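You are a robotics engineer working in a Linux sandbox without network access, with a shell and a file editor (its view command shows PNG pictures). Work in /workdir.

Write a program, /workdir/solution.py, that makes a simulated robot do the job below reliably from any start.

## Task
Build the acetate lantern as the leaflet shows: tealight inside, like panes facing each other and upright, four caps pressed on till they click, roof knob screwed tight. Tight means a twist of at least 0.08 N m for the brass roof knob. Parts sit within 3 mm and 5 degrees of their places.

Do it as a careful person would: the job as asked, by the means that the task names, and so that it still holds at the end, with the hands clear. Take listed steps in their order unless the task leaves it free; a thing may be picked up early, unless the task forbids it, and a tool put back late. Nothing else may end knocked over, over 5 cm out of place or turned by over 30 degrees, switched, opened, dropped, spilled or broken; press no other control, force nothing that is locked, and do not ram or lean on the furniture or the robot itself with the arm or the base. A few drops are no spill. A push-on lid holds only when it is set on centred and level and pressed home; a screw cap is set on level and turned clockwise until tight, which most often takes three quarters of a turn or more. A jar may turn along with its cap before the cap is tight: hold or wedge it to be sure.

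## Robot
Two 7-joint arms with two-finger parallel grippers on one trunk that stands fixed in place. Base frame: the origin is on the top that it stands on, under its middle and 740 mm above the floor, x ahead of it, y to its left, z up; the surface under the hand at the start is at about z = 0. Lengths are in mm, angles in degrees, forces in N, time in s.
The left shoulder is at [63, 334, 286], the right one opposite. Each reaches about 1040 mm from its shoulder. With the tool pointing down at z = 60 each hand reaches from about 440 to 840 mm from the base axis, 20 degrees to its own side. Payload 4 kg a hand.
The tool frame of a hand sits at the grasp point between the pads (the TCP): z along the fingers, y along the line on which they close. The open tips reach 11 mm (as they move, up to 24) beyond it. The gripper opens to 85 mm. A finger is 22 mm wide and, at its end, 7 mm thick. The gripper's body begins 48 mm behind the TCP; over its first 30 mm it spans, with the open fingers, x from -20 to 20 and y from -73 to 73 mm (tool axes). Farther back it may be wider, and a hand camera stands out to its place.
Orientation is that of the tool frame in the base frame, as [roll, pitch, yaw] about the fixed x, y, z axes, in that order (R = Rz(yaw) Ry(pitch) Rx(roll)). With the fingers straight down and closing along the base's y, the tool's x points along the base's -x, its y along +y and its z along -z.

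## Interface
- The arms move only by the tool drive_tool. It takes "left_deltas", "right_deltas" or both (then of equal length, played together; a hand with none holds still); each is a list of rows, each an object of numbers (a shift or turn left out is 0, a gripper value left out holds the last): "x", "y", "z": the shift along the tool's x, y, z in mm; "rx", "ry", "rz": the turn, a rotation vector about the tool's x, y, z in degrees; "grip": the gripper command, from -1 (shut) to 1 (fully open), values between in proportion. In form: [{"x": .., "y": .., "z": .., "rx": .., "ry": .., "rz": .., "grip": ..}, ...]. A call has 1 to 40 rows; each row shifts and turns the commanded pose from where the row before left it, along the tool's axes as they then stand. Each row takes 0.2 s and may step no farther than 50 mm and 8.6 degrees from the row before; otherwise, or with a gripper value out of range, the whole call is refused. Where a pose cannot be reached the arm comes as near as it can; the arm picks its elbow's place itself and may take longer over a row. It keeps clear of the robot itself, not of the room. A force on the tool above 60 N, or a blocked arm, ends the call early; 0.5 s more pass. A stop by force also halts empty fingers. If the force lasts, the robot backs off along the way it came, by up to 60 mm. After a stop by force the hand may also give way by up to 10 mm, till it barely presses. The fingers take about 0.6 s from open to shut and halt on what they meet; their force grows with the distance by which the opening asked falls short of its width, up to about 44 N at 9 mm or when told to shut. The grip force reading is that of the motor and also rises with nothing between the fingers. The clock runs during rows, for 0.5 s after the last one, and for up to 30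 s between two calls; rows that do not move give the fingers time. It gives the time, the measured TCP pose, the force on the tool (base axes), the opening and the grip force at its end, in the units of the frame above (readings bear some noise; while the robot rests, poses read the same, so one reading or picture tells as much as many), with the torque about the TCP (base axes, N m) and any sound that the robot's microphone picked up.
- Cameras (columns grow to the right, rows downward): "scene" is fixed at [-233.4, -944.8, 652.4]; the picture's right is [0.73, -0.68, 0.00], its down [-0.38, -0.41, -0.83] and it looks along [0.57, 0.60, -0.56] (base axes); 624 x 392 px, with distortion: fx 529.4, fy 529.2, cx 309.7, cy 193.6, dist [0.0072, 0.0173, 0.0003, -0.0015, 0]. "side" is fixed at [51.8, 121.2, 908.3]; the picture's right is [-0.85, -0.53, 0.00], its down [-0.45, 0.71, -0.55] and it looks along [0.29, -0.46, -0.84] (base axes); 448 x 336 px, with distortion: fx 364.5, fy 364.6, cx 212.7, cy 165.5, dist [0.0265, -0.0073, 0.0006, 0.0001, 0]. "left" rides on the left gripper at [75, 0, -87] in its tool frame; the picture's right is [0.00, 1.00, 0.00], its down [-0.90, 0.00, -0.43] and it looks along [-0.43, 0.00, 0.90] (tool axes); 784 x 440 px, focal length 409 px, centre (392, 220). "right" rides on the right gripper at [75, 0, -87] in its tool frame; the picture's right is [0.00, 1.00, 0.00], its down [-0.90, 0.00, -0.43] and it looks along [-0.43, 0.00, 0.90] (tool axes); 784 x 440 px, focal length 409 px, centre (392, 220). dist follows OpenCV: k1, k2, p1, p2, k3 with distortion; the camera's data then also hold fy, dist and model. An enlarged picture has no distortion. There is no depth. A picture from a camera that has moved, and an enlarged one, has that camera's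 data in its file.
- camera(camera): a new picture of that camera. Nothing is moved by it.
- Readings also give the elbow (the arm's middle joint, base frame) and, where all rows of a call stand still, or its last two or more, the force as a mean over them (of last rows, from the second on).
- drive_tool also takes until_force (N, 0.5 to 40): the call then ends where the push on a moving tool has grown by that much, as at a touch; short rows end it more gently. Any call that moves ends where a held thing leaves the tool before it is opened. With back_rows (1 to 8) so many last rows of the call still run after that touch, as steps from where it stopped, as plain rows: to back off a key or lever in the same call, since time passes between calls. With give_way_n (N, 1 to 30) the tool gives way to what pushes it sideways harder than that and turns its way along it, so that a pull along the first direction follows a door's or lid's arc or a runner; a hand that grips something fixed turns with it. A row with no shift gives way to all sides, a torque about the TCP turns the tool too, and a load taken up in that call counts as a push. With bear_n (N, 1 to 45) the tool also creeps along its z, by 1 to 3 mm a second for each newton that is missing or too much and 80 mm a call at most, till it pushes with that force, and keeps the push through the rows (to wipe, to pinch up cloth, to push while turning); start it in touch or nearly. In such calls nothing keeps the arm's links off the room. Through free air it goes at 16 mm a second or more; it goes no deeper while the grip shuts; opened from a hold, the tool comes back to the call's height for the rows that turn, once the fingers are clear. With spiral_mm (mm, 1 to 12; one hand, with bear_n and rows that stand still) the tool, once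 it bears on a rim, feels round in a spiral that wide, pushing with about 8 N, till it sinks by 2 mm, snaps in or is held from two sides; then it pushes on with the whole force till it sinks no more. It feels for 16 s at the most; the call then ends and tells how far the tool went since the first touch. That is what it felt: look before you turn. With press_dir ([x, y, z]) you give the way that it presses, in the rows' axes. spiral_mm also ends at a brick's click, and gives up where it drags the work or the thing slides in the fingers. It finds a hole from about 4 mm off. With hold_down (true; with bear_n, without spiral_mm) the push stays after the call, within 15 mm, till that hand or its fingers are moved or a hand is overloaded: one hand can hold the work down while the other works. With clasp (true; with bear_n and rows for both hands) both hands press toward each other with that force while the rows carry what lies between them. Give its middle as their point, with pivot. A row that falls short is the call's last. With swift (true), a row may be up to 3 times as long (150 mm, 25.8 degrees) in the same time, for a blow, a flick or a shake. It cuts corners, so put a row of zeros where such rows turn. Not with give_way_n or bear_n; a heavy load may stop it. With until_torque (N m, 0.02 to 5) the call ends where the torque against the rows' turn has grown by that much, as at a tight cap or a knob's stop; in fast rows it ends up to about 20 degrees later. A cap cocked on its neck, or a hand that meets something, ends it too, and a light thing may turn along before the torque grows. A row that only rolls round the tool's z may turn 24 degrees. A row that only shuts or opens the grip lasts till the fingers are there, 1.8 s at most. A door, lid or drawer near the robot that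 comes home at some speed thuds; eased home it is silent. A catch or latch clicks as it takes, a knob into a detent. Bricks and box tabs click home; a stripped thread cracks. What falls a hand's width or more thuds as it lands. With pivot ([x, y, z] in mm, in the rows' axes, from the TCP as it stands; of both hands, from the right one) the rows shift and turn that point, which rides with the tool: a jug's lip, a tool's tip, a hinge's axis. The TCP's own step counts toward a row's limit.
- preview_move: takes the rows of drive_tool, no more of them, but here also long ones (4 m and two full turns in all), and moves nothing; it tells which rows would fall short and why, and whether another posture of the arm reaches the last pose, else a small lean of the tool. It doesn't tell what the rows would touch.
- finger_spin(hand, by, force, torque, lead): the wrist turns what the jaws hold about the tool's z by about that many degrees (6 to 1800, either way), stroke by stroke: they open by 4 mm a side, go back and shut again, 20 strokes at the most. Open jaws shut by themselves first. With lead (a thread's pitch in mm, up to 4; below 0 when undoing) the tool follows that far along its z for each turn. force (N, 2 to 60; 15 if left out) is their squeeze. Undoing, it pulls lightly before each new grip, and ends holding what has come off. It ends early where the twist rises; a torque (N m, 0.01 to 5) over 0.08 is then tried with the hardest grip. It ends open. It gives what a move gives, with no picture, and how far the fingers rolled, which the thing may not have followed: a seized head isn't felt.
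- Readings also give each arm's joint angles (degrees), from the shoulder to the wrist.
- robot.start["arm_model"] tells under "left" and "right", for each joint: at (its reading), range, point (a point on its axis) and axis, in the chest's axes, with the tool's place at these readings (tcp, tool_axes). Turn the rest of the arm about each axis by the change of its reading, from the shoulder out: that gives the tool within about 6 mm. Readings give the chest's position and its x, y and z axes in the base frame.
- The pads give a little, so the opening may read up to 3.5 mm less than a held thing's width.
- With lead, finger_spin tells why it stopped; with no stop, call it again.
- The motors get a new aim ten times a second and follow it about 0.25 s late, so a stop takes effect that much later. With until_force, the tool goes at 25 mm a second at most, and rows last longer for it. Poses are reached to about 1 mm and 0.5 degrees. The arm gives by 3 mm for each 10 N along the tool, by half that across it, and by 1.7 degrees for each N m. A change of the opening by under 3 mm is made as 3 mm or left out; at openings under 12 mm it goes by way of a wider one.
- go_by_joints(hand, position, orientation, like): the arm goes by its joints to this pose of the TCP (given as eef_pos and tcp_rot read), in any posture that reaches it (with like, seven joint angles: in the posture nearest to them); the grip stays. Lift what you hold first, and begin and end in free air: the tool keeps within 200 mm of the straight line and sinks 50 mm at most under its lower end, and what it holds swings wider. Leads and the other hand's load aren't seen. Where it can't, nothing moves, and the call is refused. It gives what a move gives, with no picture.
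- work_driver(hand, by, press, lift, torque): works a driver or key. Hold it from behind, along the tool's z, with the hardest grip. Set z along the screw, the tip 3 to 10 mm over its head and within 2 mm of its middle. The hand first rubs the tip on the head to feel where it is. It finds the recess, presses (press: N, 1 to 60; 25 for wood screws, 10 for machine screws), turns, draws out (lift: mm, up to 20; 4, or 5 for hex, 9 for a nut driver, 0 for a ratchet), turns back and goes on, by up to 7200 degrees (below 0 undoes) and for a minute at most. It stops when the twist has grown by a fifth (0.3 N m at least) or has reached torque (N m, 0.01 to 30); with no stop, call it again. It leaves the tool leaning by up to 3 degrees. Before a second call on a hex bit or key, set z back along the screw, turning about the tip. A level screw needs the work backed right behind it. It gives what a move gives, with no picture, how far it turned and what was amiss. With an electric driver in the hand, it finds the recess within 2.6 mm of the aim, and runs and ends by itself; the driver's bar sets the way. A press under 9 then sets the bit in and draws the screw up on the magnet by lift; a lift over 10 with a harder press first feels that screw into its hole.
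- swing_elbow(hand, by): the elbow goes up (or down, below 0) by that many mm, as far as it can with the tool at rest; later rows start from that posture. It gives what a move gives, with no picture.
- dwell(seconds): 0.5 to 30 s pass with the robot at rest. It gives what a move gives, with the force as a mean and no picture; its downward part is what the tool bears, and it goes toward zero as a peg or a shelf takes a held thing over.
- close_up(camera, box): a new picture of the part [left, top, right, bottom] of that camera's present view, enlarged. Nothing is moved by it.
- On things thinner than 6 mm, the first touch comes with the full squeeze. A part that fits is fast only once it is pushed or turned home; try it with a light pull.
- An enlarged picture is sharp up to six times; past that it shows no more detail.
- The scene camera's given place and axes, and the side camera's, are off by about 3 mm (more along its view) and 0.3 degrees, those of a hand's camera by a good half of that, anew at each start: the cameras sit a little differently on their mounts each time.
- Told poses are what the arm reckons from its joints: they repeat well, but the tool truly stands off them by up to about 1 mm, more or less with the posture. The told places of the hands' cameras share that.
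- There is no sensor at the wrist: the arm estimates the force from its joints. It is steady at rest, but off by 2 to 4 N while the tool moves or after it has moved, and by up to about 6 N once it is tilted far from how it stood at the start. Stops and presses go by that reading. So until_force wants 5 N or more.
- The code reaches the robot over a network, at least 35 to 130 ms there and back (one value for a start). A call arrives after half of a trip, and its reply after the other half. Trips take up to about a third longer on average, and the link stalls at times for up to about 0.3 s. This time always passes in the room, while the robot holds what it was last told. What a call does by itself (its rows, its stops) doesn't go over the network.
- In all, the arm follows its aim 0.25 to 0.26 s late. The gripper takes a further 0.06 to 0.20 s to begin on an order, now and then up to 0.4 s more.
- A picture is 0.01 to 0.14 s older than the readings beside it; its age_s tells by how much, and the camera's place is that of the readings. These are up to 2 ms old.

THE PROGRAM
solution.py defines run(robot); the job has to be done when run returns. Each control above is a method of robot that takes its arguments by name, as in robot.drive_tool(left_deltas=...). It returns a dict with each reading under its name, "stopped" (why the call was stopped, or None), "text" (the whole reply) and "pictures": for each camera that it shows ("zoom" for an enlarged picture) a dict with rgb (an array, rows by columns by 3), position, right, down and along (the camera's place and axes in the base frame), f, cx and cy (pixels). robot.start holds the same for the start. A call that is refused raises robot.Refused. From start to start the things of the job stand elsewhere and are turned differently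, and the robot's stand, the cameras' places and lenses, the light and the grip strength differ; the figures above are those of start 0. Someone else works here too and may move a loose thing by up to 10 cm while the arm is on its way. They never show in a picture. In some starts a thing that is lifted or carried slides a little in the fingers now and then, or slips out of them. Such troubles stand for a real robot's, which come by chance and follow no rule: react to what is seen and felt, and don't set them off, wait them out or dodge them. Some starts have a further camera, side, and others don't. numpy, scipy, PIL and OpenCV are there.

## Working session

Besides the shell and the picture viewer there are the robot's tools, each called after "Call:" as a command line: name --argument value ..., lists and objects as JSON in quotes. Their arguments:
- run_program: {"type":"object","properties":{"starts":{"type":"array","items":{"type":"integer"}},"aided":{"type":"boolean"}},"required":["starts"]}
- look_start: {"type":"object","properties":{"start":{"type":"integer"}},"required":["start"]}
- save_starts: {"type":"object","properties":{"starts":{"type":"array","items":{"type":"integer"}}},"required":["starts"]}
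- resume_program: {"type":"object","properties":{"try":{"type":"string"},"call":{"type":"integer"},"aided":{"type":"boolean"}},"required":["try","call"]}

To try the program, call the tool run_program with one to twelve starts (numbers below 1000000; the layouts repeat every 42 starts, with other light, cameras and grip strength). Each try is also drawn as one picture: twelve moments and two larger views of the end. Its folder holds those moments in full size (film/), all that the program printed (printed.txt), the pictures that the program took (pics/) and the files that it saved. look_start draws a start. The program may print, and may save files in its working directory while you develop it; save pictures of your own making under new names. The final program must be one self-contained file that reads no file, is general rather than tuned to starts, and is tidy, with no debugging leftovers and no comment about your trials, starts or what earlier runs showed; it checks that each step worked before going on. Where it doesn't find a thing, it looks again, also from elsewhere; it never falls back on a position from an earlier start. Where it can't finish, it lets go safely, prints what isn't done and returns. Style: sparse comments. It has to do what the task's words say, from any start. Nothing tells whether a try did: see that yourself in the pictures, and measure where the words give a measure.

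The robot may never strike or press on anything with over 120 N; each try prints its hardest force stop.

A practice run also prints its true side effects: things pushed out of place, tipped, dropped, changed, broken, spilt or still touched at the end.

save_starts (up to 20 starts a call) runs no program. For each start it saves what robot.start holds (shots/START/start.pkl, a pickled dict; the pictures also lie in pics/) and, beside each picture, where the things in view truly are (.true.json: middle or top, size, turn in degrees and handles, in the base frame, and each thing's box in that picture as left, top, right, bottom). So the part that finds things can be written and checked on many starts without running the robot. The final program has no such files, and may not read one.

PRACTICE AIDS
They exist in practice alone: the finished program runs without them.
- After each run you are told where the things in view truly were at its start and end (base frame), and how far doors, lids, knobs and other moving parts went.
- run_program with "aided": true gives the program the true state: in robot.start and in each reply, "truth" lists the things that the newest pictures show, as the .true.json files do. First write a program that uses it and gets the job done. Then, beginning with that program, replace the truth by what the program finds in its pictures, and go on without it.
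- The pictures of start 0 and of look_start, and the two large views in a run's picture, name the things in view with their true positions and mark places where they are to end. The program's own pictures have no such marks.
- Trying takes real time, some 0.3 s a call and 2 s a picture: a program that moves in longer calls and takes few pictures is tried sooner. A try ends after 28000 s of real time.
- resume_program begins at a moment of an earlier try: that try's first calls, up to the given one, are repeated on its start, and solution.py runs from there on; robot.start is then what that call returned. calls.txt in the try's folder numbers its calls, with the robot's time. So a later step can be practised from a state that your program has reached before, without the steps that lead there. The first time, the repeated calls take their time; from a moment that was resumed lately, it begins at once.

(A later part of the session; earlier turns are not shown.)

```bash
cd /workdir; cat dev/f_plan.py dev/z_debug.py
```

```text
# ---------------------------------------------------------------- planning

LEANS = (0, 8, -8, 15, -15, 22, -22, 30, -30)
STEEP = (38, -38, 46, -46, 54, -54)


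def grasp_pose(hold, lean, side):
    """The tool's pose in a part's frame, with the finger tips' lowest corner at the hold's height."""
    edge = 11.0 if lean >= 0 else -11.0
    corner = (edge * max(0.35, 1 - abs(lean) / 35), side * hold.offset, hold.tips)
    return tool_pose(corner, 0, lean) @ rigid((-edge, 0, -finger_tip(hold.width)))


def likenesses(shape, pose):
    """The poses in which a part looks the same."""
    return [pose @ upright(0, 0, 0, yaw) for yaw in range(0, 360, shape.symmetry or 20)]


def gap(a, b, enough=12.0):
    """Distance between two things, counted up to enough."""
    least = enough
    for solid, other in ((a, b), (b, a)):
        points = carry(inverse(solid.pose) @ other.pose, other.shape.skin)
        corners = solid.shape.corners
        points = points[((points > corners.min(0) - enough) & (points < corners.max(0) + enough)).all(1)]
        if len(points):
            least = min([least] + [body.distance(points).min() for body in solid.shape.solids])
    return least


def clearance(body, obstacles):
    """How near a thing comes to any of the obstacles, counted up to 12 mm."""
    low, high = body.corners.min(0) - 12, body.corners.max(0) + 12
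    return min([12.0] + [gap(body, thing) for thing in obstacles
                         if (thing.corners.min(0) < high).all() and (thing.corners.max(0) > low).all()])


def headroom(things):
    """A height at which a load passes over these things, even if it has slid in the fingers."""
    return 25 + max([60.0] + [thing.corners[:, 2].max() for thing in things])


def seat_leans(shape):
    """The leans of the hand with which a part can be fitted; the knob is turned about the hand's axis."""
    return (0,) if shape is KNOB else LEANS


def lying_hold(part):
    """How a part that has fallen over is gripped: across its waist, from above."""
    width = 2 * part.shape.corners[:, 1].max()
    waist = carry(part.pose, UP * part.shape.hold.waist)[2] - part.corners[:, 2].min()
    return Hold(width, min(85, width + 16), max(1.5, waist - 12))


Stance = collections.namedtuple("Stance", "cost pose way")
Plan = collections.namedtuple("Plan", "cost arm part hold grasp source goal")


class Planner:
    """Weighs the ways to take parts and set them down among the things as they now stand."""

    def __init__(self, arms, obstacles, clutter, shunned):
        self.arms, self.obstacles, self.clutter, self.shunned = arms, obstacles, clutter, shunned
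        self.top = headroom(thing for thing in obstacles if thing.shape.colour)

    def crowding(self, tool, opening):
        """The share of the hand's lowest points that are over something other than the table or a known thing."""
        points = carry(tool, hand(opening).skin)
        cells = cell_of(points[points[:, 2] < 35])
        return self.clutter[tuple(cells.T)].sum() / (len(cells) + 1)

    def stance(self, arm, part, poses, grasp, opening=None, aslant=False):
        """Of a part's poses, the one at which the hand comes down most easily; None if there is none.

        With aslant the hand may also come along its own axis.
        """
        opening = round(opening or part.shape.hold.opening)
        obstacles = [thing for thing in self.obstacles if thing is not part]
        ranked = []
        for pose in poses:
            tool = pose @ grasp
            if arm.slack(tool) < 0 or carry(tool, hand(opening).corners)[:, 2].min() < -0.5:
                continue
            cost = abs(arm.posture(tool)[6]) / 150 + 25 * self.crowding(tool, opening)
            cost += sum(3 + 4 * (norm(turn_of(inverse(bad) @ tool)) < 18) for name, bad in self.shunned
                        if name == arm.name and apart(tool, bad) < 25)
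            for way in [UP] + [tool[:3, 2] / tool[2, 2]] * bool(aslant and tilt_of(tool) > 12):
                slack = min(arm.slack(tool), arm.slack(shifted(tool, way * max(0, self.top - pose[2, 3]))))
                if slack > 0:
                    ranked.append(Stance(cost + 60 / (slack + 3) + norm(way - UP) * 3, pose, way))
        best = None
        for cost, pose, way in sorted(ranked, key=lambda entry: entry.cost):
            if best and cost > best.cost:
                break
            free = 12.0
            for height in (0, 20, 45, 80, 120, self.top - pose[2, 3]):
                lifted = shifted(pose, way * max(0, height))
                free = min(free, clearance(Thing(hand(opening), lifted @ grasp), obstacles))
                if height > 20:
                    free = min(free, 4 + clearance(Thing(part.shape, lifted), [t for t in obstacles if not t.shape.colour]))
                if free < 1.2:
                    break
            else:
                cost += 8 / free - 8 / 12
                if best is None or cost < best.cost:
                    best = Stance(cost, pose, way)
        return best

    def carries(self, parts, goals, leans=LEANS):
        """For each part and each goal, the easiest way to bring it there with one grip: {(i, j): Plan}."""
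        shape, plans = parts[0].shape, {}
        for lean, arm, side in itertools.product(leans, self.arms, (1, -1) if shape.hold.offset else (0,)):
            effort = abs(lean) / 8 + (0.5 if arm.parked else 0)
            pairs = [(i, j) for i in range(len(parts)) for j in range(len(goals))
                     if (i, j) not in plans or plans[i, j].cost > effort + 3]
            grasp = grasp_pose(shape.hold, lean, side)
            sources = {i: self.stance(arm, parts[i], likenesses(shape, levelled(parts[i].pose)), grasp,
                                      aslant=shape.height < 70) for i in {i for i, _ in pairs}}
            targets = {j: self.stance(arm, parts[0], likenesses(shape, goals[j]), grasp)
                       for j in {j for i, j in pairs if sources[i]}}
            for i, j in pairs:
                if sources[i] and targets[j]:
                    cost = effort + sources[i].cost + targets[j].cost
                    if (i, j) not in plans or cost < plans[i, j].cost:
                        plans[i, j] = Plan(cost, arm, parts[i], shape.hold, grasp, sources[i], j)
        return plans

    def pairing(self, parts, goals):
        """The carry to begin with when every part is to reach a goal of its own; None if none is possible."""
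        plans = self.carries(parts, goals, seat_leans(parts[0].shape))
        costs = [[plans[i, j].cost if (i, j) in plans else 200 for j in range(len(goals))] for i in range(len(parts))]
        chosen = [plans[pair] for pair in zip(*linear_sum_assignment(costs)) if pair in plans]
        return max(chosen, key=lambda plan: plan.cost if plan.cost < 12 else -plan.cost, default=None)

    def spots(self, shape, count=10):
        """Poses on the bare table with room for a part and the fingers, spread over where the arms work well."""
        free = (~self.clutter).astype(np.uint8)
        for thing in self.obstacles:
            free[::2, ::2][thing.distance(CHART[::2, ::2] + UP * 8) < 0] = 0
        room = cv2.distanceTransform(np.pad(free, 1), cv2.DIST_L2, 3)[1:-1, 1:-1] * CELL
        wide = (room > shape.radius + 28) & (abs(CHART[..., 0] - 325) < 175)

        def awkwardness(place):
            slacks = [arm.slack(tool_pose(place + UP * 20, np.degrees(np.arctan2(*(place - arm.shoulder)[1::-1]))))
                      for arm in self.arms]
            return abs(place[1]) / 60 - min(max(slacks), 25) - min(room[tuple(cell_of(place))], 110) / 6

        spots = []
        for place in sorted(CHART[::10, ::10][wide[::10, ::10]], key=awkwardness):
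            if len(spots) < count and all(norm(place - other[:3, 3]) > 70 for other in spots):
                spots.append(upright(*place))
        return spots

    def stages(self, shape, goals):
        """Spots from which a part can be brought to one of the goals, the best first."""
        stand_ins = [Thing(shape, spot) for spot in self.spots(shape) if shape not in PANES.values()]
        plans = self.carries(stand_ins, goals, seat_leans(shape)).values() if stand_ins else []
        return [thing.pose for thing in dict.fromkeys(plan.part for plan in sorted(plans, key=lambda p: p.cost))][:6]

    def staging(self, parts, goals):
        """A carry to a spot, for parts that cannot get to their goals with one grip."""
        plans = self.carries(parts, self.stages(parts[0].shape, goals), LEANS + STEEP).values()
        return min((plan._replace(goal=None) for plan in plans), key=lambda plan: plan.cost, default=None)

    def release(self, arm, part, held, opening, spots):
        """Where to let go of a part so that it comes out as near upright as can be: a stance and its tilt."""
        axis = held[:3, 2]
        ideal = -np.degrees(np.arctan2(axis[0], -axis[2]))
        for short in np.arange(0, 1 if part.shape is POST else 101, 10):
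            lean = ideal - np.sign(ideal) * short
            if not -72 < lean < 55:
                continue
            pose = tool_pose((0, 0, 0), 0, lean) @ held
            lowest = carry(pose, part.shape.corners)[:, 2].min()
            floor = min(lowest, carry(pose @ inverse(held), hand(round(opening)).corners)[:, 2].min())
            pose = shifted(pose, -np.r_[carry(pose, UP * part.shape.hold.waist)[:2], floor])
            for spot in spots * bool(lowest - floor < 6):
                poses = [spot @ upright(0, 0, 0, yaw) @ pose for yaw in range(0, 360, 30)]
                if target := self.stance(arm, part, poses, inverse(held), opening):
                    return target, short
        return None, None

    def righting(self, part, spots):
        """The grip on a fallen part by which it can be turned farthest towards upright."""
        hold, frame, plans = lying_hold(part), footing(part), []
        for lean, arm, yaw in itertools.product((0, 15, 30, -15, -30, -45), self.arms, (0, 180)):
            grasp = grasp_pose(hold, lean, 0)
            source = self.stance(arm, part, [frame @ upright(0, 0, 0, yaw)], grasp, hold.opening, aslant=True)
            if source:
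                target, tilt = self.release(arm, part, inverse(source.pose @ grasp) @ part.pose, hold.opening, spots)
                if target:
                    cost = abs(lean) / 8 + source.cost + target.cost + max(0, tilt - 20) / 2 + tilt / 10
                    plans.append(Plan(cost, arm, part, hold, grasp, source, None))
        return min(plans, key=lambda plan: plan.cost, default=None)

    def rehearse(self, base, place, steps):
        """The cost of the hardest carry of the job, with the base moved to that place."""
        things, worst = [thing for thing in self.obstacles if thing is not base] + [Thing(BASE, place)], 0.0
        for seats in steps:
            shape, goals = seats[0].shape, [place @ seat.pose for seat in seats]
            parts = [thing for thing in things if thing.shape is shape and not thing.fallen]
            while parts and goals:
                planner = Planner(self.arms, things, self.clutter, [])
                plan = planner.pairing(parts, goals) or planner.staging(parts, goals)
                if plan is None:
                    return np.inf
                parts.remove(plan.part)
                things[things.index(plan.part)] = Thing(shape, goals.pop(plan.goal or 0))
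                worst = max(worst, plan.cost * (plan.goal is not None))
        return worst

    def better_place(self, base, steps):
        """A place near by to which the base can slide, if the job cannot be done where it stands; else None."""
        if self.rehearse(base, base.pose, steps) < np.inf:
            return None
        others = [thing for thing in self.obstacles if thing is not base]
        least, places = min(6.0, clearance(base, others) - 0.5), []
        for reach, heading, yaw in itertools.product((0, 25, 45, 75), range(0, 360, 30), (0, 25, -25)):
            place = shifted(base.pose @ upright(0, 0, 0, yaw), carry(upright(0, 0, 0, heading), (reach, 0, 0)))
            way = [Thing(BASE, blend(base.pose, place, share)) for share in (0.3, 0.6, 1)]
            if (reach or not heading) and all(clearance(thing, others) > least for thing in way):
                room = min(apart(thing.pose, place) for thing in others if thing.shape in (ARM_BASE, POLE))
                places.append((room - 60 * (reach > 45) - abs(yaw) / 10, 5 * (reach > 45) + abs(yaw) / 15, place))
        costs = [(self.rehearse(base, place, steps) + effort, place)
                 for _, effort, place in sorted(places, key=lambda entry: -entry[0])[:8]]
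        log("   places", np.array([[c, *ps(inverse(base.pose) @ p)[[0, 1, 5]]] for c, p in costs])) #dbg
        cost, place = min(costs, key=lambda entry: entry[0], default=(np.inf, None))
        return place if cost < np.inf else None


import pickle, time, os, glob, warnings #dbg
warnings.filterwarnings("ignore", message="Gimbal") #dbg
np.set_printoptions(precision=2, suppress=True, linewidth=170) #dbg
def ps(T): return np.r_[T[:3,3],Rotation.from_matrix(T[:3,:3]).as_euler('xyz',degrees=True)] #dbg
_n=[0]; _f=open('log.txt','w') #dbg
def log(*a): #dbg
    s=' '.join(('%.2f'%x if isinstance(x,float) else '['+' '.join('%.2f'%v for v in x.ravel())+']' if isinstance(x,np.ndarray) else str(x)) for x in a) #dbg
    _f.write(s+'\n'); _f.flush() #dbg
def debug(tag,views,things,others,*info): #dbg
    views=views if isinstance(views,list) else [views] #dbg
    for k,view in enumerate(views): #dbg
        _n[0]+=1 #dbg
        pickle.dump(dict(tag=tag,png=cv2.imencode('.png',view.rgb)[1],f=view.f,c=view.centre+.5,tool=view.tool,mount=inverse(view.tool)@view.camera,opening=view.opening,grey=view.grey,things=[(t.shape.name,t.pose) for t in things],others=[(t.shape.name,t.pose) for t in others if t not in things]),open('d%03d.pkl'%_n[0],'wb')) #dbg
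    log(' ',_n[0],tag,things[0].shape.name if things else '',*info) #dbg
_s=[0] #dbg
def dump_survey(views,job): #dbg
    _s[0]+=1 #dbg
    pickle.dump(dict(views=[(cv2.imencode('.png',v.rgb)[1],v.f,v.centre+.5,v.tool,inverse(v.tool)@v.camera,v.opening,v.grey,[(t.shape.name,t.pose) for t in v.nearby[1:]]) for v in views],built={k:(t.shape.name,t.pose) for k,t in job.built.items()},loads=[a.load.shape.name for a in job.arms if a.load]),open('s%02d.pkl'%_s[0],'wb')) #dbg
def _shapes(): return {s.name:s for s in [v for v in globals().values() if isinstance(v,Shape)]+list(PANES.values())} #dbg
def _enc(t): return (t.shape.name,t.pose,np.ptp(t.shape.corners[:,1])) #dbg
def _dec(e): return leaflet(e[1][1,3]-e[2]/2,e[1][1,3]+e[2]/2) if e[0]=='leaflet' else Thing(_shapes()[e[0]],e[1]) #dbg
def dump_state(job): #dbg
    t=max(a.reply['t'] for a in job.arms) #dbg
    arms=[{**{k:v for k,v in a.__dict__.items() if k not in('robot','load','reply')},'load':a.load and _enc(a.load),'reply':{k:v for k,v in a.reply.items() if k!='pictures'}} for a in job.arms] #dbg
    d={k:v for k,v in job.__dict__.items() if k not in('robot','arms','fixed','backdrop','loose','spurned','built','last_tried')}; d['last_tried']=job.last_tried and (job.arms.index(job.last_tried[0]),job.last_tried[1].name) #dbg
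    pickle.dump(dict(arms=arms,plain=d,lists={k:[_enc(x) for x in getattr(job,k)] for k in('fixed','backdrop','loose','spurned')},built={k:_enc(v) for k,v in job.built.items()}),open('j%07.1f.pkl'%t,'wb')) #dbg
    log('state',t) #dbg
def load_state(f,robot): #dbg
    d=pickle.load(open(f,'rb')); job=Job.__new__(Job); job.robot=robot; job.__dict__.update(d['plain']); job.arms=[] #dbg
    for k,v in d['lists'].items(): setattr(job,k,[_dec(e) for e in v]) #dbg
    job.built={k:_dec(e) for k,e in d['built'].items()} #dbg
    for e in d['arms']: #dbg
        a=Arm.__new__(Arm); a.__dict__.update({k:v for k,v in e.items() if k!='parked'}); a.robot=robot; a.load=e['load'] and _dec(e['load']); job.arms.append(a) #dbg
    lt=job.__dict__.get('last_tried'); job.last_tried=lt and (job.arms[lt[0]],next(s for st in STEPS for s in st if s.name==lt[1])) #dbg
    return job #dbg
def resumed(robot): #dbg
    if robot.start['t']<1: return False #dbg
    cfg=open('/workdir/resume.txt').read() #dbg
    folder,code=cfg.split('\n',1) #dbg
    f=min(glob.glob('/workdir/runs/%s/j*.pkl'%folder),key=lambda f:abs(float(os.path.basename(f)[1:-4])-robot.start['t'])) #dbg
    log('resume',f,robot.start['t']) #dbg
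    exec(code,dict(globals(),job=load_state(f,robot),robot=robot)) #dbg
    return True #dbg
```

```bash
cd /workdir; sed -n 1,330p dev/g_job.py
```

```text
# ---------------------------------------------------------------- the job

# depth: how far a part goes down from where it would touch its guides' rims; play: how high it may read when home
Seat = collections.namedtuple("Seat", "name shape pose depth play guides")
POST_SPREAD = 0.2       # posts go this far outward in their sockets, which leaves the panes more room
RETRIES = [(0, 0), (0, 0), (0.8, 0), (-0.8, 0), (0, 0.7), (0, -0.7), (1.5, 0), (-1.5, 0), (0.8, 0.8), (-0.8, -0.8),
           (0.8, -0.8), (-0.8, 0.8)]
PATIENCE = 12
TABLE, SAG = -0.5, 1.2      # where the arms reckon the table to be, and how far a part sinks as it is gripped
KNOB_TORQUE, KNOB_PITCH = 0.12, 1.0
POSTS = [f"post {n + 1}" for n in range(4)]
STEPS = [
    [Seat("tealight", TEALIGHT, upright(0, 0, DECK), 7.5, 4.5, ["base"])],
    [Seat(POSTS[n], POST, upright(*CORNERS[n, :2], DECK - SOCKET), SOCKET, 6, ["base"]) for n in range(4)],
    *[[Seat(f"pane {n + 1}", PANES[colour], upright(0, 0, DECK, 90 * n) @ upright(0, PITCH), EAVES - DECK, 30,
            [POSTS[n], POSTS[(n + 1) % 4]]) for n in sides] for colour, sides in (("green", (0, 2)), ("red", (1, 3)))],
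    [Seat("top frame", FRAME, upright(0, 0, EAVES), 19, 5, POSTS)],
    [Seat(f"cap {n + 1}", CAP, upright(*CORNERS[n, :2], EAVES + 11), 7.6, 4.6, [POSTS[n]]) for n in range(4)],
    [Seat("roof", ROOF, upright(0, 0, EAVES + 3), 7, 4, ["top frame"])],
    [Seat("knob", KNOB, upright(0, 0, EAVES + 53), 11, 13, ["roof"])],
]


def crown(thing, depth=21):
    """The corners of a thing's upper part."""
    corners = thing.shape.corners
    return carry(thing.pose, corners[corners[:, 2] > thing.shape.height - depth])


def around(points, margin):
    return np.vstack([points + margin * np.array(way) for way in ((1, 0, 0), (-1, 0, 0), (0, 1, 0), (0, -1, 0))])


class Fitting:
    """Brings an arm's load into its seat and makes it fast."""

    def __init__(self, job, arm, seat, target):
        self.job, self.arm, self.seat, self.part = job, arm, seat, arm.load
        self.guides = [job.built[name] for name in seat.guides]
        self.likeness = inverse(job.goal(seat)) @ target
        # a picture tells a small part's height poorly
        self.doubt_z = min(0.7, norm(np.ptp(self.part.shape.corners, axis=0)) / 140)

    @property
    def goal(self):
        return self.job.goal(self.seat) @ self.likeness

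    @property
    def height(self):
        return self.part.place[2] - self.goal[2, 3]

    def off(self): return ps(inverse(self.goal) @ self.part.pose) #dbg

    def tool(self, height, aside=(0, 0)):
        return self.goal @ upright(*aside, height) @ inverse(self.arm.held)

    def lower(self, height, aside=(0, 0), force=6, step=1.3):
        """Goes down to a height; tells whether the part touched on the way."""
        touched = self.height > height - 4 and self.arm.feel(self.tool(height, aside), force, step)
        log("lower", height, touched, self.off(), self.arm.force) #dbg
        return touched

    def approach(self):
        job, arm, depth = self.job, self.arm, self.seat.depth
        job.travel(arm, job.vantage(arm, at_height(self.goal, job.top()) @ inverse(arm.held), self.guides))
        job.find_guides(arm, self.guides)
        above = at_height(self.tool(0), arm.aim[2, 3])
        arm.follow(between(arm.aim, above) + between(above, self.tool(min(self.height, depth + 35))))
        if self.lower(depth + 9, step=3):
            self.back_off()

    def sight(self):
        """Measures the part in the fingers and its guides in one picture."""
        job, rim = self.job, carry(self.goal, UP * self.seat.depth)[None]
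        view = self.arm.look(np.vstack([around(self.part.corners, 4), around(rim, 32)]))
        job.find_load(self.arm, view, self.doubt_z)
        before = self.guides[0].pose.copy() #dbg
        doubt = 0.1 if self.part.shape is FRAME else 0.8
        share = fit(self.guides, [view], (doubt, doubt, 0, 0, 0, doubt / 8), None, job.things())
        debug("near", view, self.guides, job.things(), share, ps(inverse(before) @ self.guides[0].pose)) #dbg
        log("sight", self.off()) #dbg

    def descend(self, aside):
        """Goes down until the part touches."""
        depth = self.seat.depth
        if self.lower(depth + 3, aside, step=3):
            return
        self.arm.settle(0.45)
        if self.lower(depth - 5, aside):
            return
        if self.part.shape is FRAME:
            # lower down the pins have shoulders, which leave less room than their tips
            self.arm.settle(0.6)
            if self.lower(7, aside):
                return
        if self.height < 9 or not self.lower(4, force=9, step=5):
            outward = carry(inverse(self.goal), self.job.built["base"].place)[:2] * -POST_SPREAD / PITCH
            self.lower(-6, outward * (self.part.shape is POST))

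    def is_home(self):
        """Tells whether the part went in; the frame may have tipped in the fingers instead."""
        if self.height > self.seat.play:
            return False
        if self.part.shape is FRAME:
            self.arm.ease()
            self.sight()
            return self.part.corners[:, 2].max() - self.goal[2, 3] - FRAME.height < 6.5
        return True

    def back_off(self):
        """Lifts the part off what it touched; a touch on the rim tells how low it hangs in the fingers."""
        arm, depth = self.arm, self.seat.depth
        if self.height > depth - 3:
            arm.held, self.doubt_z = arm.held @ upright(0, 0, depth - self.height), 0.06
            self.part.pose = arm.pose @ arm.held
        arm.move(raised(arm.aim, 7 + (max(0, depth - self.height) if depth < 20 else 0)), step=4)

    def screw(self):
        """Turns the knob until the twist rises, and once more to see that it turns no farther."""
        arm = self.arm
        for _ in range(7):
            reply = arm.read(arm.robot.finger_spin(hand=arm.name, by=1800, force=20, torque=KNOB_TORQUE, lead=KNOB_PITCH))
            arm.aim = arm.pose
            log("spin", ps(arm.pose), reply["stopped"], reply["fingers rolled"], reply["strokes"], "t", reply["t"]) #dbg
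            if "rose to the torque" in (reply["stopped"] or "") and reply["fingers rolled"] < 30:
                return True
        return False

    def run(self):
        job, arm, part = self.job, self.arm, self.part
        job.last_tried = arm, self.seat
        job.shunned.append((arm.name, self.tool(0)))
        self.approach()
        arm.clicked = False
        for aside in RETRIES:
            self.sight()
            self.descend(aside)
            if self.is_home():
                break
            self.back_off()
        else:
            raise Trouble(f"the {part.shape.name} does not go in")
        if part.shape is CAP and not arm.clicked:
            arm.feel(raised(arm.aim, -22), 20, 2)
            log("press", arm.clicked, self.off(), arm.force) #dbg
        tight = part.shape is KNOB and self.screw()
        arm.ease()
        job.let_go(arm)
        job.shunned.pop()
        if tight or part.shape is CAP and arm.clicked:
            job.built[self.seat.name] = Thing(part.shape, job.goal(self.seat))
        elif part.shape is KNOB or not job.confirm(arm, self.seat):
            raise Trouble(f"the {part.shape.name} is not fast in its place")


class Job:
    def __init__(self, robot):
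        self.robot = robot
        self.arms = [Arm(robot, name) for name in ("left", "right")]
        self.fixed = [Thing(ARM_BASE, upright(*arm.shoulder[:2])) for arm in self.arms] + [Thing(POLE, np.eye(4))]
        self.backdrop, self.clutter = [], None
        self.loose, self.built = [], {}
        self.spurned, self.shunned = [], []     # finds that were not borne out, and tool poses that failed
        self.last_tried = None

    def things(self, *but):
        return [thing for thing in self.loose + list(self.built.values()) if thing not in but]

    def top(self):
        return headroom(self.things())

    def planner(self):
        return Planner(self.arms, self.fixed + self.backdrop + self.things(), self.clutter, self.shunned)

    def open_seats(self):
        return [seats for step in STEPS if (seats := [seat for seat in step if seat.name not in self.built])]

    # ------------------------------------------------------------ moving about

    def comfort(self, arm, poses):
        """Above 0 if the arm reaches these poses with the hand clear of the robot and the backdrop."""
        hands = [Thing(hand(round(arm.width)), pose) for pose in poses]
        return min(*map(arm.slack, poses), *(clearance(body, self.fixed + self.backdrop) - 5 for body in hands))

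    def travel(self, arm, pose, opening=None):
        for other in self.arms:
            if other is not arm:
                self.park(other)
        self.swing(arm, pose, opening)

    def swing(self, arm, pose, opening=None):
        """Goes up, over everything that stands about, and down to pose."""
        def aloft(tool):
            points = carry(tool, hand(2).corners)
            if arm.load:
                points = np.vstack([points, carry(tool @ arm.held, arm.load.shape.corners)])
            return raised(tool, max(0.0, self.top() - points[:, 2].min()))

        start, end = aloft(arm.aim), aloft(pose)
        way = arm.arc(start, end)
        if self.comfort(arm, way) < min(0, self.comfort(arm, [start, end])) - 2:
            first, second = aloft(arm.eased(start)), aloft(arm.eased(end))
            way = max(way, arm.arc(start, first) + arm.arc(first, second) + arm.arc(second, end),
                      key=lambda poses: self.comfort(arm, poses))
            log("detour", len(way), self.comfort(arm, way)) #dbg
        rise = (between(arm.aim, start) + [start]) * bool(start[2, 3] > arm.aim[2, 3] + 1)
        fall = ([end] + between(end, pose)) * bool(end[2, 3] > pose[2, 3] + 1)
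        arm.follow(rise + way + fall, None if arm.load else opening)
        arm.straighten()

    def park(self, arm):
        if not arm.parked:
            self.swing(arm, arm.rest, 85)

    def unfold(self):
        for arm in self.arms:
            arm.drive(between(arm.aim, at_height(arm.aim, 380)))
        for arm in self.arms[::-1]:
            arm.jump(arm.rest if arm.outward < 0 else arm.lookout(-60))

    def withdraw(self):
        """Takes the hands up from wherever they were stopped."""
        for arm in self.arms:
            arm.read(self.robot.dwell(seconds=0.5))
            arm.aim = arm.pose
            if not arm.parked:
                if not arm.load:
                    arm.grip(min(85, max(arm.width + 8, arm.opening)))
                below = arm.aim[2, 3] - arm.load.corners[:, 2].min() if arm.load else 25
                height = max(arm.aim[2, 3] + 20, self.top() + below + 10)
                if arm.drive(between(arm.aim, at_height(arm.aim, height), 15)):
                    arm.drive(arm.arc(arm.aim, at_height(arm.eased(arm.aim), height + 40)))

    # ------------------------------------------------------------ looking over the table

    def survey(self):
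        """Looks over the table until the lantern and all parts that it still lacks are found."""
        views = []
        for headings in ((-60, -20, 20, 60), (40, 0, -40, -85)):
            for arm in self.arms:
                fresh = []
                for heading in headings:
                    self.travel(arm, arm.lookout(heading), 85)
                    fresh.append(arm.look())
                if arm.grey is None:
                    arm.grey = grey_of(fresh)
                for view in fresh:
                    view.grey = arm.grey
                views += fresh
            dump_survey(views, self) #dbg
            if self.take_stock(Chart(views), len(views) > 8):
                break
        if "base" not in self.built:
            raise Trouble("the lantern's base is not to be seen")

    def take_stock(self, chart, thorough):
        """Finds the lantern and the loose parts; tells whether all are there."""
        wanted = collections.Counter(seat.shape for seats in self.open_seats() for seat in seats)
        wanted.subtract(arm.load.shape for arm in self.arms if arm.load)
        chart.cover(self.fixed)
        self.find_base(chart)
        racks = chart.search(collections.Counter([PANE_RACK]), [PANE_RACK])
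        racks += chart.search(collections.Counter([POST_RACK]), [POST_RACK])
        self.loose = racks + [part for rack in racks for part in chart.racked(wanted, rack, self.spurned)]
        self.loose += chart.search(wanted, [FRAME, ROOF, POST], self.spurned)
        self.loose += chart.search(wanted, [TEALIGHT, CAP, KNOB], self.spurned)
        self.clutter = chart.clutter()
        for shape in list(+wanted) * thorough:
            self.loose += chart.strays(wanted, shape, self.spurned)
        chart.cover([])
        self.backdrop = [Thing(WALL, np.eye(4)), *chart.leaflets()]
        log("STOCK missing", [(s.name, n) for s, n in wanted.items() if n > 0], [(t.shape.name, ps(t.pose).round()) for t in self.loose if t.fallen]) #dbg
        return "base" in self.built and not +wanted

    def find_base(self, chart):
        if not self.built:
            for base in chart.search(collections.Counter([BASE]), [BASE]):
                self.built["base"] = base
            return
        lantern = list(self.built.values())
        known = [thing.pose for thing in lantern]
        best = None
        for move in [np.eye(4)] + self.base_moves(chart):
            for thing, pose in zip(lantern, known):
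                thing.pose = move @ pose
            share = fit(lantern, chart.views, (6, 6, 0, 0, 0, 4), {0: 8, 1: 8, 5: 5}, chart.known)
            log("   lantern", ps(lantern[0].pose), share) #dbg
            if best is None or share > best[0] + 0.03:
                best = share, [thing.pose for thing in lantern]
        for thing, pose in zip(lantern, best[1]):
            thing.pose = pose
        chart.cover(lantern)

    def base_moves(self, chart):
        """Moves that would bring the lantern to where its base or top frame shows."""
        part = self.built.get("top frame", self.built["base"])
        was = levelled(part.pose)
        return [pose @ inverse(was) for thing in chart.candidates(part.shape, upright(0, 0, was[2, 3]), 3)
                for pose in likenesses(part.shape, thing.pose)
                if apart(pose, was) < 160 and abs(wrap(yaw_of(pose) - yaw_of(was))) < 70]

    # ------------------------------------------------------------ looking closely

    def look_twice(self, arm, points):
        """Pictures from beside the hand's place, where a pane does not show edge on, and from the place itself."""
        place = arm.aim
        arm.move(max((shifted(place, side * place[:3, 1]) for side in (80, -80, 50, -50)),
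                     key=lambda pose: min(2, self.comfort(arm, [pose]))))
        beside = arm.look(points)
        arm.move(place)
        return [beside, arm.look(points)]

    def find_part(self, part, views):
        """Measures a loose part, which may lean in its rack or lie otherwise than was thought."""
        shape, others = part.shape, self.things(part)

        def trial(pose, turn, tilt=0.0):
            part.pose = pose
            share = fit([part], views, (4, 4, 0.5, tilt, 0, max(turn, 3 * bool(shape.symmetry))),
                        {0: 7, 1: 7, 5: turn} if turn else {0: 7, 1: 7}, others, raised(footing(part), 7))
            colour = agreement(part, views, others)
            return share + 0.3 * colour - 0.05 * part.fallen, share, colour, part.pose

        before, stand = part.pose, footing(part)
        if shape in PANES.values():
            trials = [trial(before @ rigid((0, 0, 7), (tilt, 0, 0)) @ upright(0, 0, -7), 0, 0.7) for tilt in (-2, -1, 0, 1, 2)]
        else:
            trials = [trial(before, 12 * part.fallen)]
```

```bash
cd /workdir; sed -n 331,640p dev/g_job.py
```

```text
        if shape.falls and (part.fallen or trials[0][1] < 0.85):
            turns = range(0, 360, 24) if shape is not POST else [0] * part.fallen
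            trials += [trial(stand @ upright(0, 0, 0, yaw) @ shape.lying(tilt), 12) for tilt in shape.falls for yaw in turns]
            trials += [trial(stand, 0)]
        _, share, colour, part.pose = max(trials, key=lambda entry: entry[0])
        debug("take", views, [part], others, share, colour, ps(inverse(before) @ part.pose), np.sort([t[0] for t in trials])[::-1][:5]) #dbg
        if share < 0.65 or colour < 0.2:
            self.spurned.append(Thing(shape, before))
            raise Trouble(f"the {shape.name} is not where it was")

    def find_lantern(self, views, others=()):
        group = list(self.built.values())
        before = group[0].pose.copy() #dbg
        lift = TABLE - group[0].place[2]
        for thing in group:
            thing.pose = raised(thing.pose, lift)
        share = fit(group, views, (4, 4, 0.3, 0, 0, 2), {0: 5, 1: 5}, [*self.things(), *others])
        debug("lantern", views, group, [*self.things(), *others], share, ps(inverse(before) @ group[0].pose)) #dbg
        if share < 0.5:
            raise Trouble("the lantern is not where it was")

    def find_guides(self, arm, guides):
        """Measures the lantern, and in it each of the parts that will guide the next."""
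        view = arm.look(around(np.vstack([crown(guide) for guide in guides]), 25))
        self.find_lantern([view])
        for guide in guides:
            if guide.shape is not BASE:
                before = guide.pose.copy() #dbg
                share = fit([guide], [view], (0.6, 0.6, 0, 0.2, 0.2, 1), None, self.things(), raised(guide.pose, guide.shape.height - 15))
                debug("guide", view, [guide], self.things(), share, ps(inverse(before) @ guide.pose)) #dbg
        if len(guides) == 4: log("pins", carry(inverse(self.goal(STEPS[4][0])), [carry(g.pose, UP * 125) for g in guides])[:, :2] - CORNERS[:, :2]) #dbg

    def find_load(self, arm, view, doubt_z):
        """Measures how the load sits in the fingers; it may have slid down, and the frame may have tipped."""
        load, shape, seen = arm.load, arm.load.shape, view.tool @ arm.held
        side = np.sign(inverse(arm.held)[1, 3])
        grip = rigid((0, side * shape.hold.offset, min(shape.hold.tips + 10, shape.height / 2 + shape.hold.tips)))
        doubt = np.array([1, 0.3, doubt_z, 0.1, 0.3, 0.2 * bool(shape.symmetry)])
        guesses = [(np.eye(4), doubt)]
        if shape in PANES.values():
            doubt[0] = 0.3
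        else:
            guesses += [(upright(0, 0, -drop), np.maximum(doubt, (0, 0, 1.5, 0, 0, 0)))
                        for drop in np.arange(3, min(25, shape.height - shape.hold.tips), 3)]
        if shape is FRAME:
            guesses += [(rigid(turn=(rx, ry, 0)), np.maximum(doubt, (0, 0, 1, 1.5, 1.5, 0)))
                        for rx in (-6, -3, 0, 3, 6) for ry in (-3, 0, 3)]
        trials = []
        for change, doubt in guesses:
            load.pose = seen @ grip @ change @ inverse(grip)
            share = fit([load], [view], doubt, {0: 2 * doubt[0], 1: 1, 2: 2 * bool(doubt[2] > 1)}, self.things(),
                        load.pose @ grip, nearby=1)
            moved = abs(seen[2, 3] - load.place[2]) > 4 or shape is FRAME
            trials.append((share - bool(trials) * (0.06 if moved else 1), load.pose))
            if trials[0][0] > 0.9:
                break
        share, load.pose = max(trials, key=lambda trial: trial[0])
        debug("load", view, [load], self.things(), share, ps(inverse(seen) @ load.pose), np.array([t[0] for t in trials]), "t", arm.reply["t"]) #dbg
        arm.held = inverse(view.tool) @ load.pose
        view.nearby[1].pose = load.pose

    def inspect(self, arm, seat):
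        """Looks from two sides for a part in the seat."""
        part = Thing(seat.shape, self.goal(seat))
        views = self.look_twice(arm, around(np.vstack([part.corners, *(crown(self.built[name]) for name in seat.guides)]), 8))
        self.find_lantern(views, [part])
        trials = []
        for height in (0, 5, 10):
            part.pose = raised(self.goal(seat), height)
            share = fit([part], views, (1.5, 1.5, 1.5, 0.05, 0.05, 2 * bool(part.shape.symmetry)), {0: 2, 1: 2, 2: 2}, self.things())
            trials.append((share - 0.05 * bool(height), part.pose))
        share, part.pose = max(trials, key=lambda trial: trial[0])
        off = (inverse(self.goal(seat)) @ part.pose)[:3, 3]
        colour = agreement(part, views, self.things())
        debug("check", views, [part], self.things(), share, colour, off, np.array([t[0] for t in trials])) #dbg
        if share > 0.6 and share + colour > 1.2 and norm(off) < 4.2:
            return Thing(seat.shape, at_height(part.pose, self.goal(seat)[2, 3]))
        return None

    def press(self, arm, seat):
        """Presses a cap that stands on its pin with the shut fingers; tells whether it clicked."""
        top = carry(self.goal(seat), UP * CAP.height)
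        thumbs = [tool_pose(top, yaw_of(arm.aim), lean) @ rigid((0, 0, -finger_tip(0))) for lean in LEANS]
        thumb = max(thumbs, key=lambda tool: min(3, self.comfort(arm, [tool, raised(tool, 40)])))
        arm.clicked = False
        self.travel(arm, raised(thumb, 12), 0)
        for force in (18, 25, 33):
            if not arm.clicked:
                arm.correct(raised(thumb, 12))
                arm.feel(raised(thumb, -20), force, 2)
                log("thumb", force, arm.clicked, ps(inverse(thumb) @ arm.pose), arm.force) #dbg
                arm.move(raised(thumb, 12))
        arm.move(raised(thumb, 70), 85)
        return arm.clicked

    def confirm(self, arm, seat):
        """Counts a part as built if it is seen in the seat; a cap is pressed home first."""
        part = self.inspect(arm, seat)
        if part and part.shape is CAP and not self.press(arm, seat):
            part = self.inspect(arm, seat)
        if part:
            self.built[seat.name] = part
        return bool(part)

    def vantage(self, arm, hover, guides):
        """A pose near hover from which the camera sees the guides past the fingers and their load."""
        sights = [crown(guide) for guide in guides]
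        opening = round(arm.width) if arm.load else 85
        best = None
        for ahead, aside, up in itertools.product((0, 35, 70), (0, 40, -40, 85, -85, 130, -130), (0, 45)):
            tool = shifted(hover, carry(upright(0, 0, 0, yaw_of(hover)), (ahead, aside, up)))
            if self.comfort(arm, [tool]) < 0:
                continue
            view = View(BLANK, tool, arm.mount, opening, load=arm.load and Thing(arm.load.shape, tool @ arm.held))
            seen = [min(0.75, view.clear(points, view.nearby, 3).mean()) for points in sights]
            merit = min(seen) + np.mean(seen) - norm(np.array([ahead, aside, up])) / 250
            if best is None or merit > best[0]:
                best = merit, tool
        return best[1] if best else hover

    def goal(self, seat):
        """Where a part is to end, going by the parts that guide it."""
        nominal = levelled(self.built["base"].pose) @ seat.pose
        if seat.guides == ["base"]:
            return nominal
        places = np.array([carry(self.built[name].pose, (0, 0, self.built[name].shape.height - 15))
                           for name in seat.guides])
        if len(places) == 1:
            yaw = wrap(yaw_of(self.built[seat.guides[0]].pose) - yaw_of(nominal), 90)
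        else:
            spokes = carry(inverse(nominal), places) - carry(inverse(nominal), places.mean(0))
            yaw = np.mean(wrap(np.degrees(np.arctan2(spokes[:, 1], spokes[:, 0])), 45))
        return upright(*places.mean(0)[:2], nominal[2, 3], yaw_of(nominal) + yaw)

    # ------------------------------------------------------------ handling parts

    def seize(self, plan):
        """Grips a part; tells False, without touching it, if it lies otherwise than planned."""
        arm, part, hold, (_, stand, way) = plan.arm, plan.part, plan.hold, plan.source
        if not part.fallen:
            part.pose = stand
        expected, tool = part.pose, stand @ plan.grasp
        self.shunned.append((arm.name, tool))
        self.travel(arm, shifted(tool, way * max(60, self.top() + 20 - tool[2, 3])), hold.opening)
        points = around(part.corners, 14 + 10 * part.fallen)
        twice = part.fallen or part.shape in PANES.values()
        self.find_part(part, self.look_twice(arm, points) if twice else [arm.look(points)])
        if part.pose[:3, 2] @ expected[:3, 2] < 0.97:
            self.shunned.pop()
            return False
        stand = at_height(footing(part) @ inverse(footing(Thing(part.shape, expected))) @ stand, stand[2, 3])
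        tool = stand @ plan.grasp
        arm.move(shifted(tool, way * (arm.aim[2, 3] - tool[2, 3])))
        poised = shifted(tool, way * (part.corners[:, 2].max() - stand[2, 3] - hold.tips + 12))
        blocked = arm.feel(poised, 9)
        if not blocked:
            arm.correct(poised)
        if blocked or arm.feel(tool, 9):
            log("blocked", blocked, ps(inverse(tool) @ arm.pose), arm.force, arm.reply["stopped"]) #dbg
            raise Trouble(f"the fingers met something on their way down to the {part.shape.name}")
        arm.held = inverse(arm.pose) @ (part.pose if part.fallen else raised(stand, -SAG))
        arm.held[1, 3] = plan.grasp[1, 3]
        width = arm.grip(0)
        log("grip", width, "err", ps(inverse(tool) @ arm.pose), arm.force, "t", arm.reply["t"]) #dbg
        if not least_width(part.shape) < width < hold.width + 2:
            raise Trouble(f"the fingers missed the {part.shape.name}")
        self.shunned.pop()
        arm.load = part
        return True

    def lift(self, arm, way):
        self.loose.remove(arm.load)
        arm.move(shifted(arm.aim, way * 22), step=8)
        if way is not UP:
            arm.move(shifted(arm.aim, way * max(0, self.top() - arm.load.place[2])))

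    def make_room(self):
        """Slides the empty base a little if, where it stands, some part could not be fitted."""
        base, planner = self.built["base"], self.planner()
        place = planner.better_place(base, [step for step in STEPS if step[0].shape is not KNOB])
        plan = place is not None and planner.carries([base], [place]).get((0, 0))
        if plan:
            log("== slide base", ps(base.pose), ps(place), plan.arm.name, round(lean_of(plan.grasp))) #dbg
            move = place @ inverse(base.pose)
            self.seize(plan)
            blocked = plan.arm.feel(move @ plan.arm.aim, 12)
            self.let_go(plan.arm)
            base.pose = levelled(base.pose, TABLE)
            if blocked:
                raise Trouble("the base does not slide")
            self.survey()

    def let_go(self, arm):
        part, arm.load = arm.load, None
        arm.grip(max(part.shape.hold.opening, arm.width + 12))
        arm.move(raised(arm.aim, max(70, headroom(self.things() + [part]) + 20 - arm.aim[2, 3])))
        return part

    def set_down(self, arm, pose):
        """Stands the load on the table."""
        self.travel(arm, raised(pose, self.top()) @ inverse(arm.held))
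        self.find_load(arm, arm.look(around(arm.load.corners, 25)), 0.7)
        if not arm.feel(raised(pose, 10) @ inverse(arm.held), 6):
            arm.feel(raised(pose, -5) @ inverse(arm.held), 6, 1.3)
        arm.ease()
        part = self.let_go(arm)
        part.pose = at_height(footing(part), 0)
        self.loose.append(part)

    # ------------------------------------------------------------ the whole job

    def choose(self, seats):
        """The next part to take for these seats, and how."""
        shape, goals, planner = seats[0].shape, [self.goal(seat) for seat in seats], self.planner()
        parts = [thing for thing in self.loose if thing.shape is shape]
        if not parts:
            raise Trouble(f"no {shape.name} is to be seen")
        fallen = [part for part in parts if part.fallen]
        if fallen:
            plan = planner.righting(fallen[0], planner.stages(shape, goals))
        else:
            plan = planner.pairing(parts, goals) or planner.staging(parts, goals)
        if plan is None:
            raise Trouble(f"the {shape.name} is out of reach")
        return plan

    def deliver(self, arm, seats):
        """Brings the load to the first seat that it can reach, or else to a spot where it can be gripped better."""
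        part, planner, grasp = arm.load, self.planner(), inverse(arm.held)
        goals = [self.goal(seat) for seat in seats]
        for seat, goal in zip(seats, goals):
            if part.shape is not KNOB or tilt_of(grasp) < 5:
                if target := planner.stance(arm, part, likenesses(part.shape, goal), grasp):
                    return Fitting(self, arm, seat, target.pose).run()
        spots = planner.stages(part.shape, goals)
        target, tilt = planner.release(arm, part, arm.held, arm.width + 12, spots)
        if target is None:
            raise Trouble(f"there is no place for the {part.shape.name}")
        log("stage", ps(target.pose), tilt) #dbg
        return self.set_down(arm, target.pose)

    def advance(self, seats):
        dump_state(self) #dbg
        arm = next((arm for arm in self.arms if arm.load), None)
        if arm is None:
            plan = self.choose(seats)
            arm = plan.arm
            log("==", seats[plan.goal or 0].name if plan.goal is not None else seats[0].shape.name, arm.name, round(lean_of(plan.grasp)), round(plan.cost, 1), plan.source.way, "t", arm.reply["t"]) #dbg
            if plan.goal is not None:
                seats = [seats[plan.goal]]
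            if plan.part.shape is FRAME:
                self.look_over(arm, seats[0])
            if not self.seize(plan):
                return
            self.lift(arm, plan.source.way)
        self.deliver(arm, seats)

    def look_over(self, arm, seat):
        """Brings the empty hand to where it sees the seat, and measures the seat's guides."""
        guides = [self.built[name] for name in seat.guides]
        offset = self.goal(seat)[:2, 3] - arm.shoulder[:2]
        hover = tool_pose((*self.goal(seat)[:2, 3], self.top() + 45), np.degrees(np.arctan2(offset[1], offset[0])))
        self.travel(arm, self.vantage(arm, hover, guides), 85)
        self.find_guides(arm, guides)

    def look_back(self):
        """A part that was lost on the way into its seat may have dropped in."""
        (arm, seat), self.last_tried = self.last_tried or (None, None), None
        if seat and seat.name not in self.built and seat.shape is not KNOB and not arm.load:
            self.look_over(arm, seat)
            self.confirm(arm, seat)

    def work(self):
        self.look_back()
        self.survey()
        if len(self.built) == 1 and not any(arm.load for arm in self.arms):
            self.make_room()
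        for _ in range(60):
            if self.open_seats():
                self.advance(self.open_seats()[0])

    def build(self):
        self.unfold()
        for attempt in range(PATIENCE):
            try:
                if attempt:
                    self.withdraw()
                self.work()
                break
            except (Trouble, self.robot.Refused) as trouble:
                log("TROUBLE", trouble) #dbg
                dump_state(self) #dbg
                print(f"Trying again: {trouble}.")
                if "to be seen" in str(trouble) or "is out of reach" in str(trouble) or attempt > 3: break #dbg
        for arm in self.arms:
            with contextlib.suppress(Trouble):
                self.park(arm)
        log("END", [seat.name for seats in self.open_seats() for seat in seats]) #dbg


def run(robot):
    if resumed(robot): return #dbg
    Job(robot).build()
```

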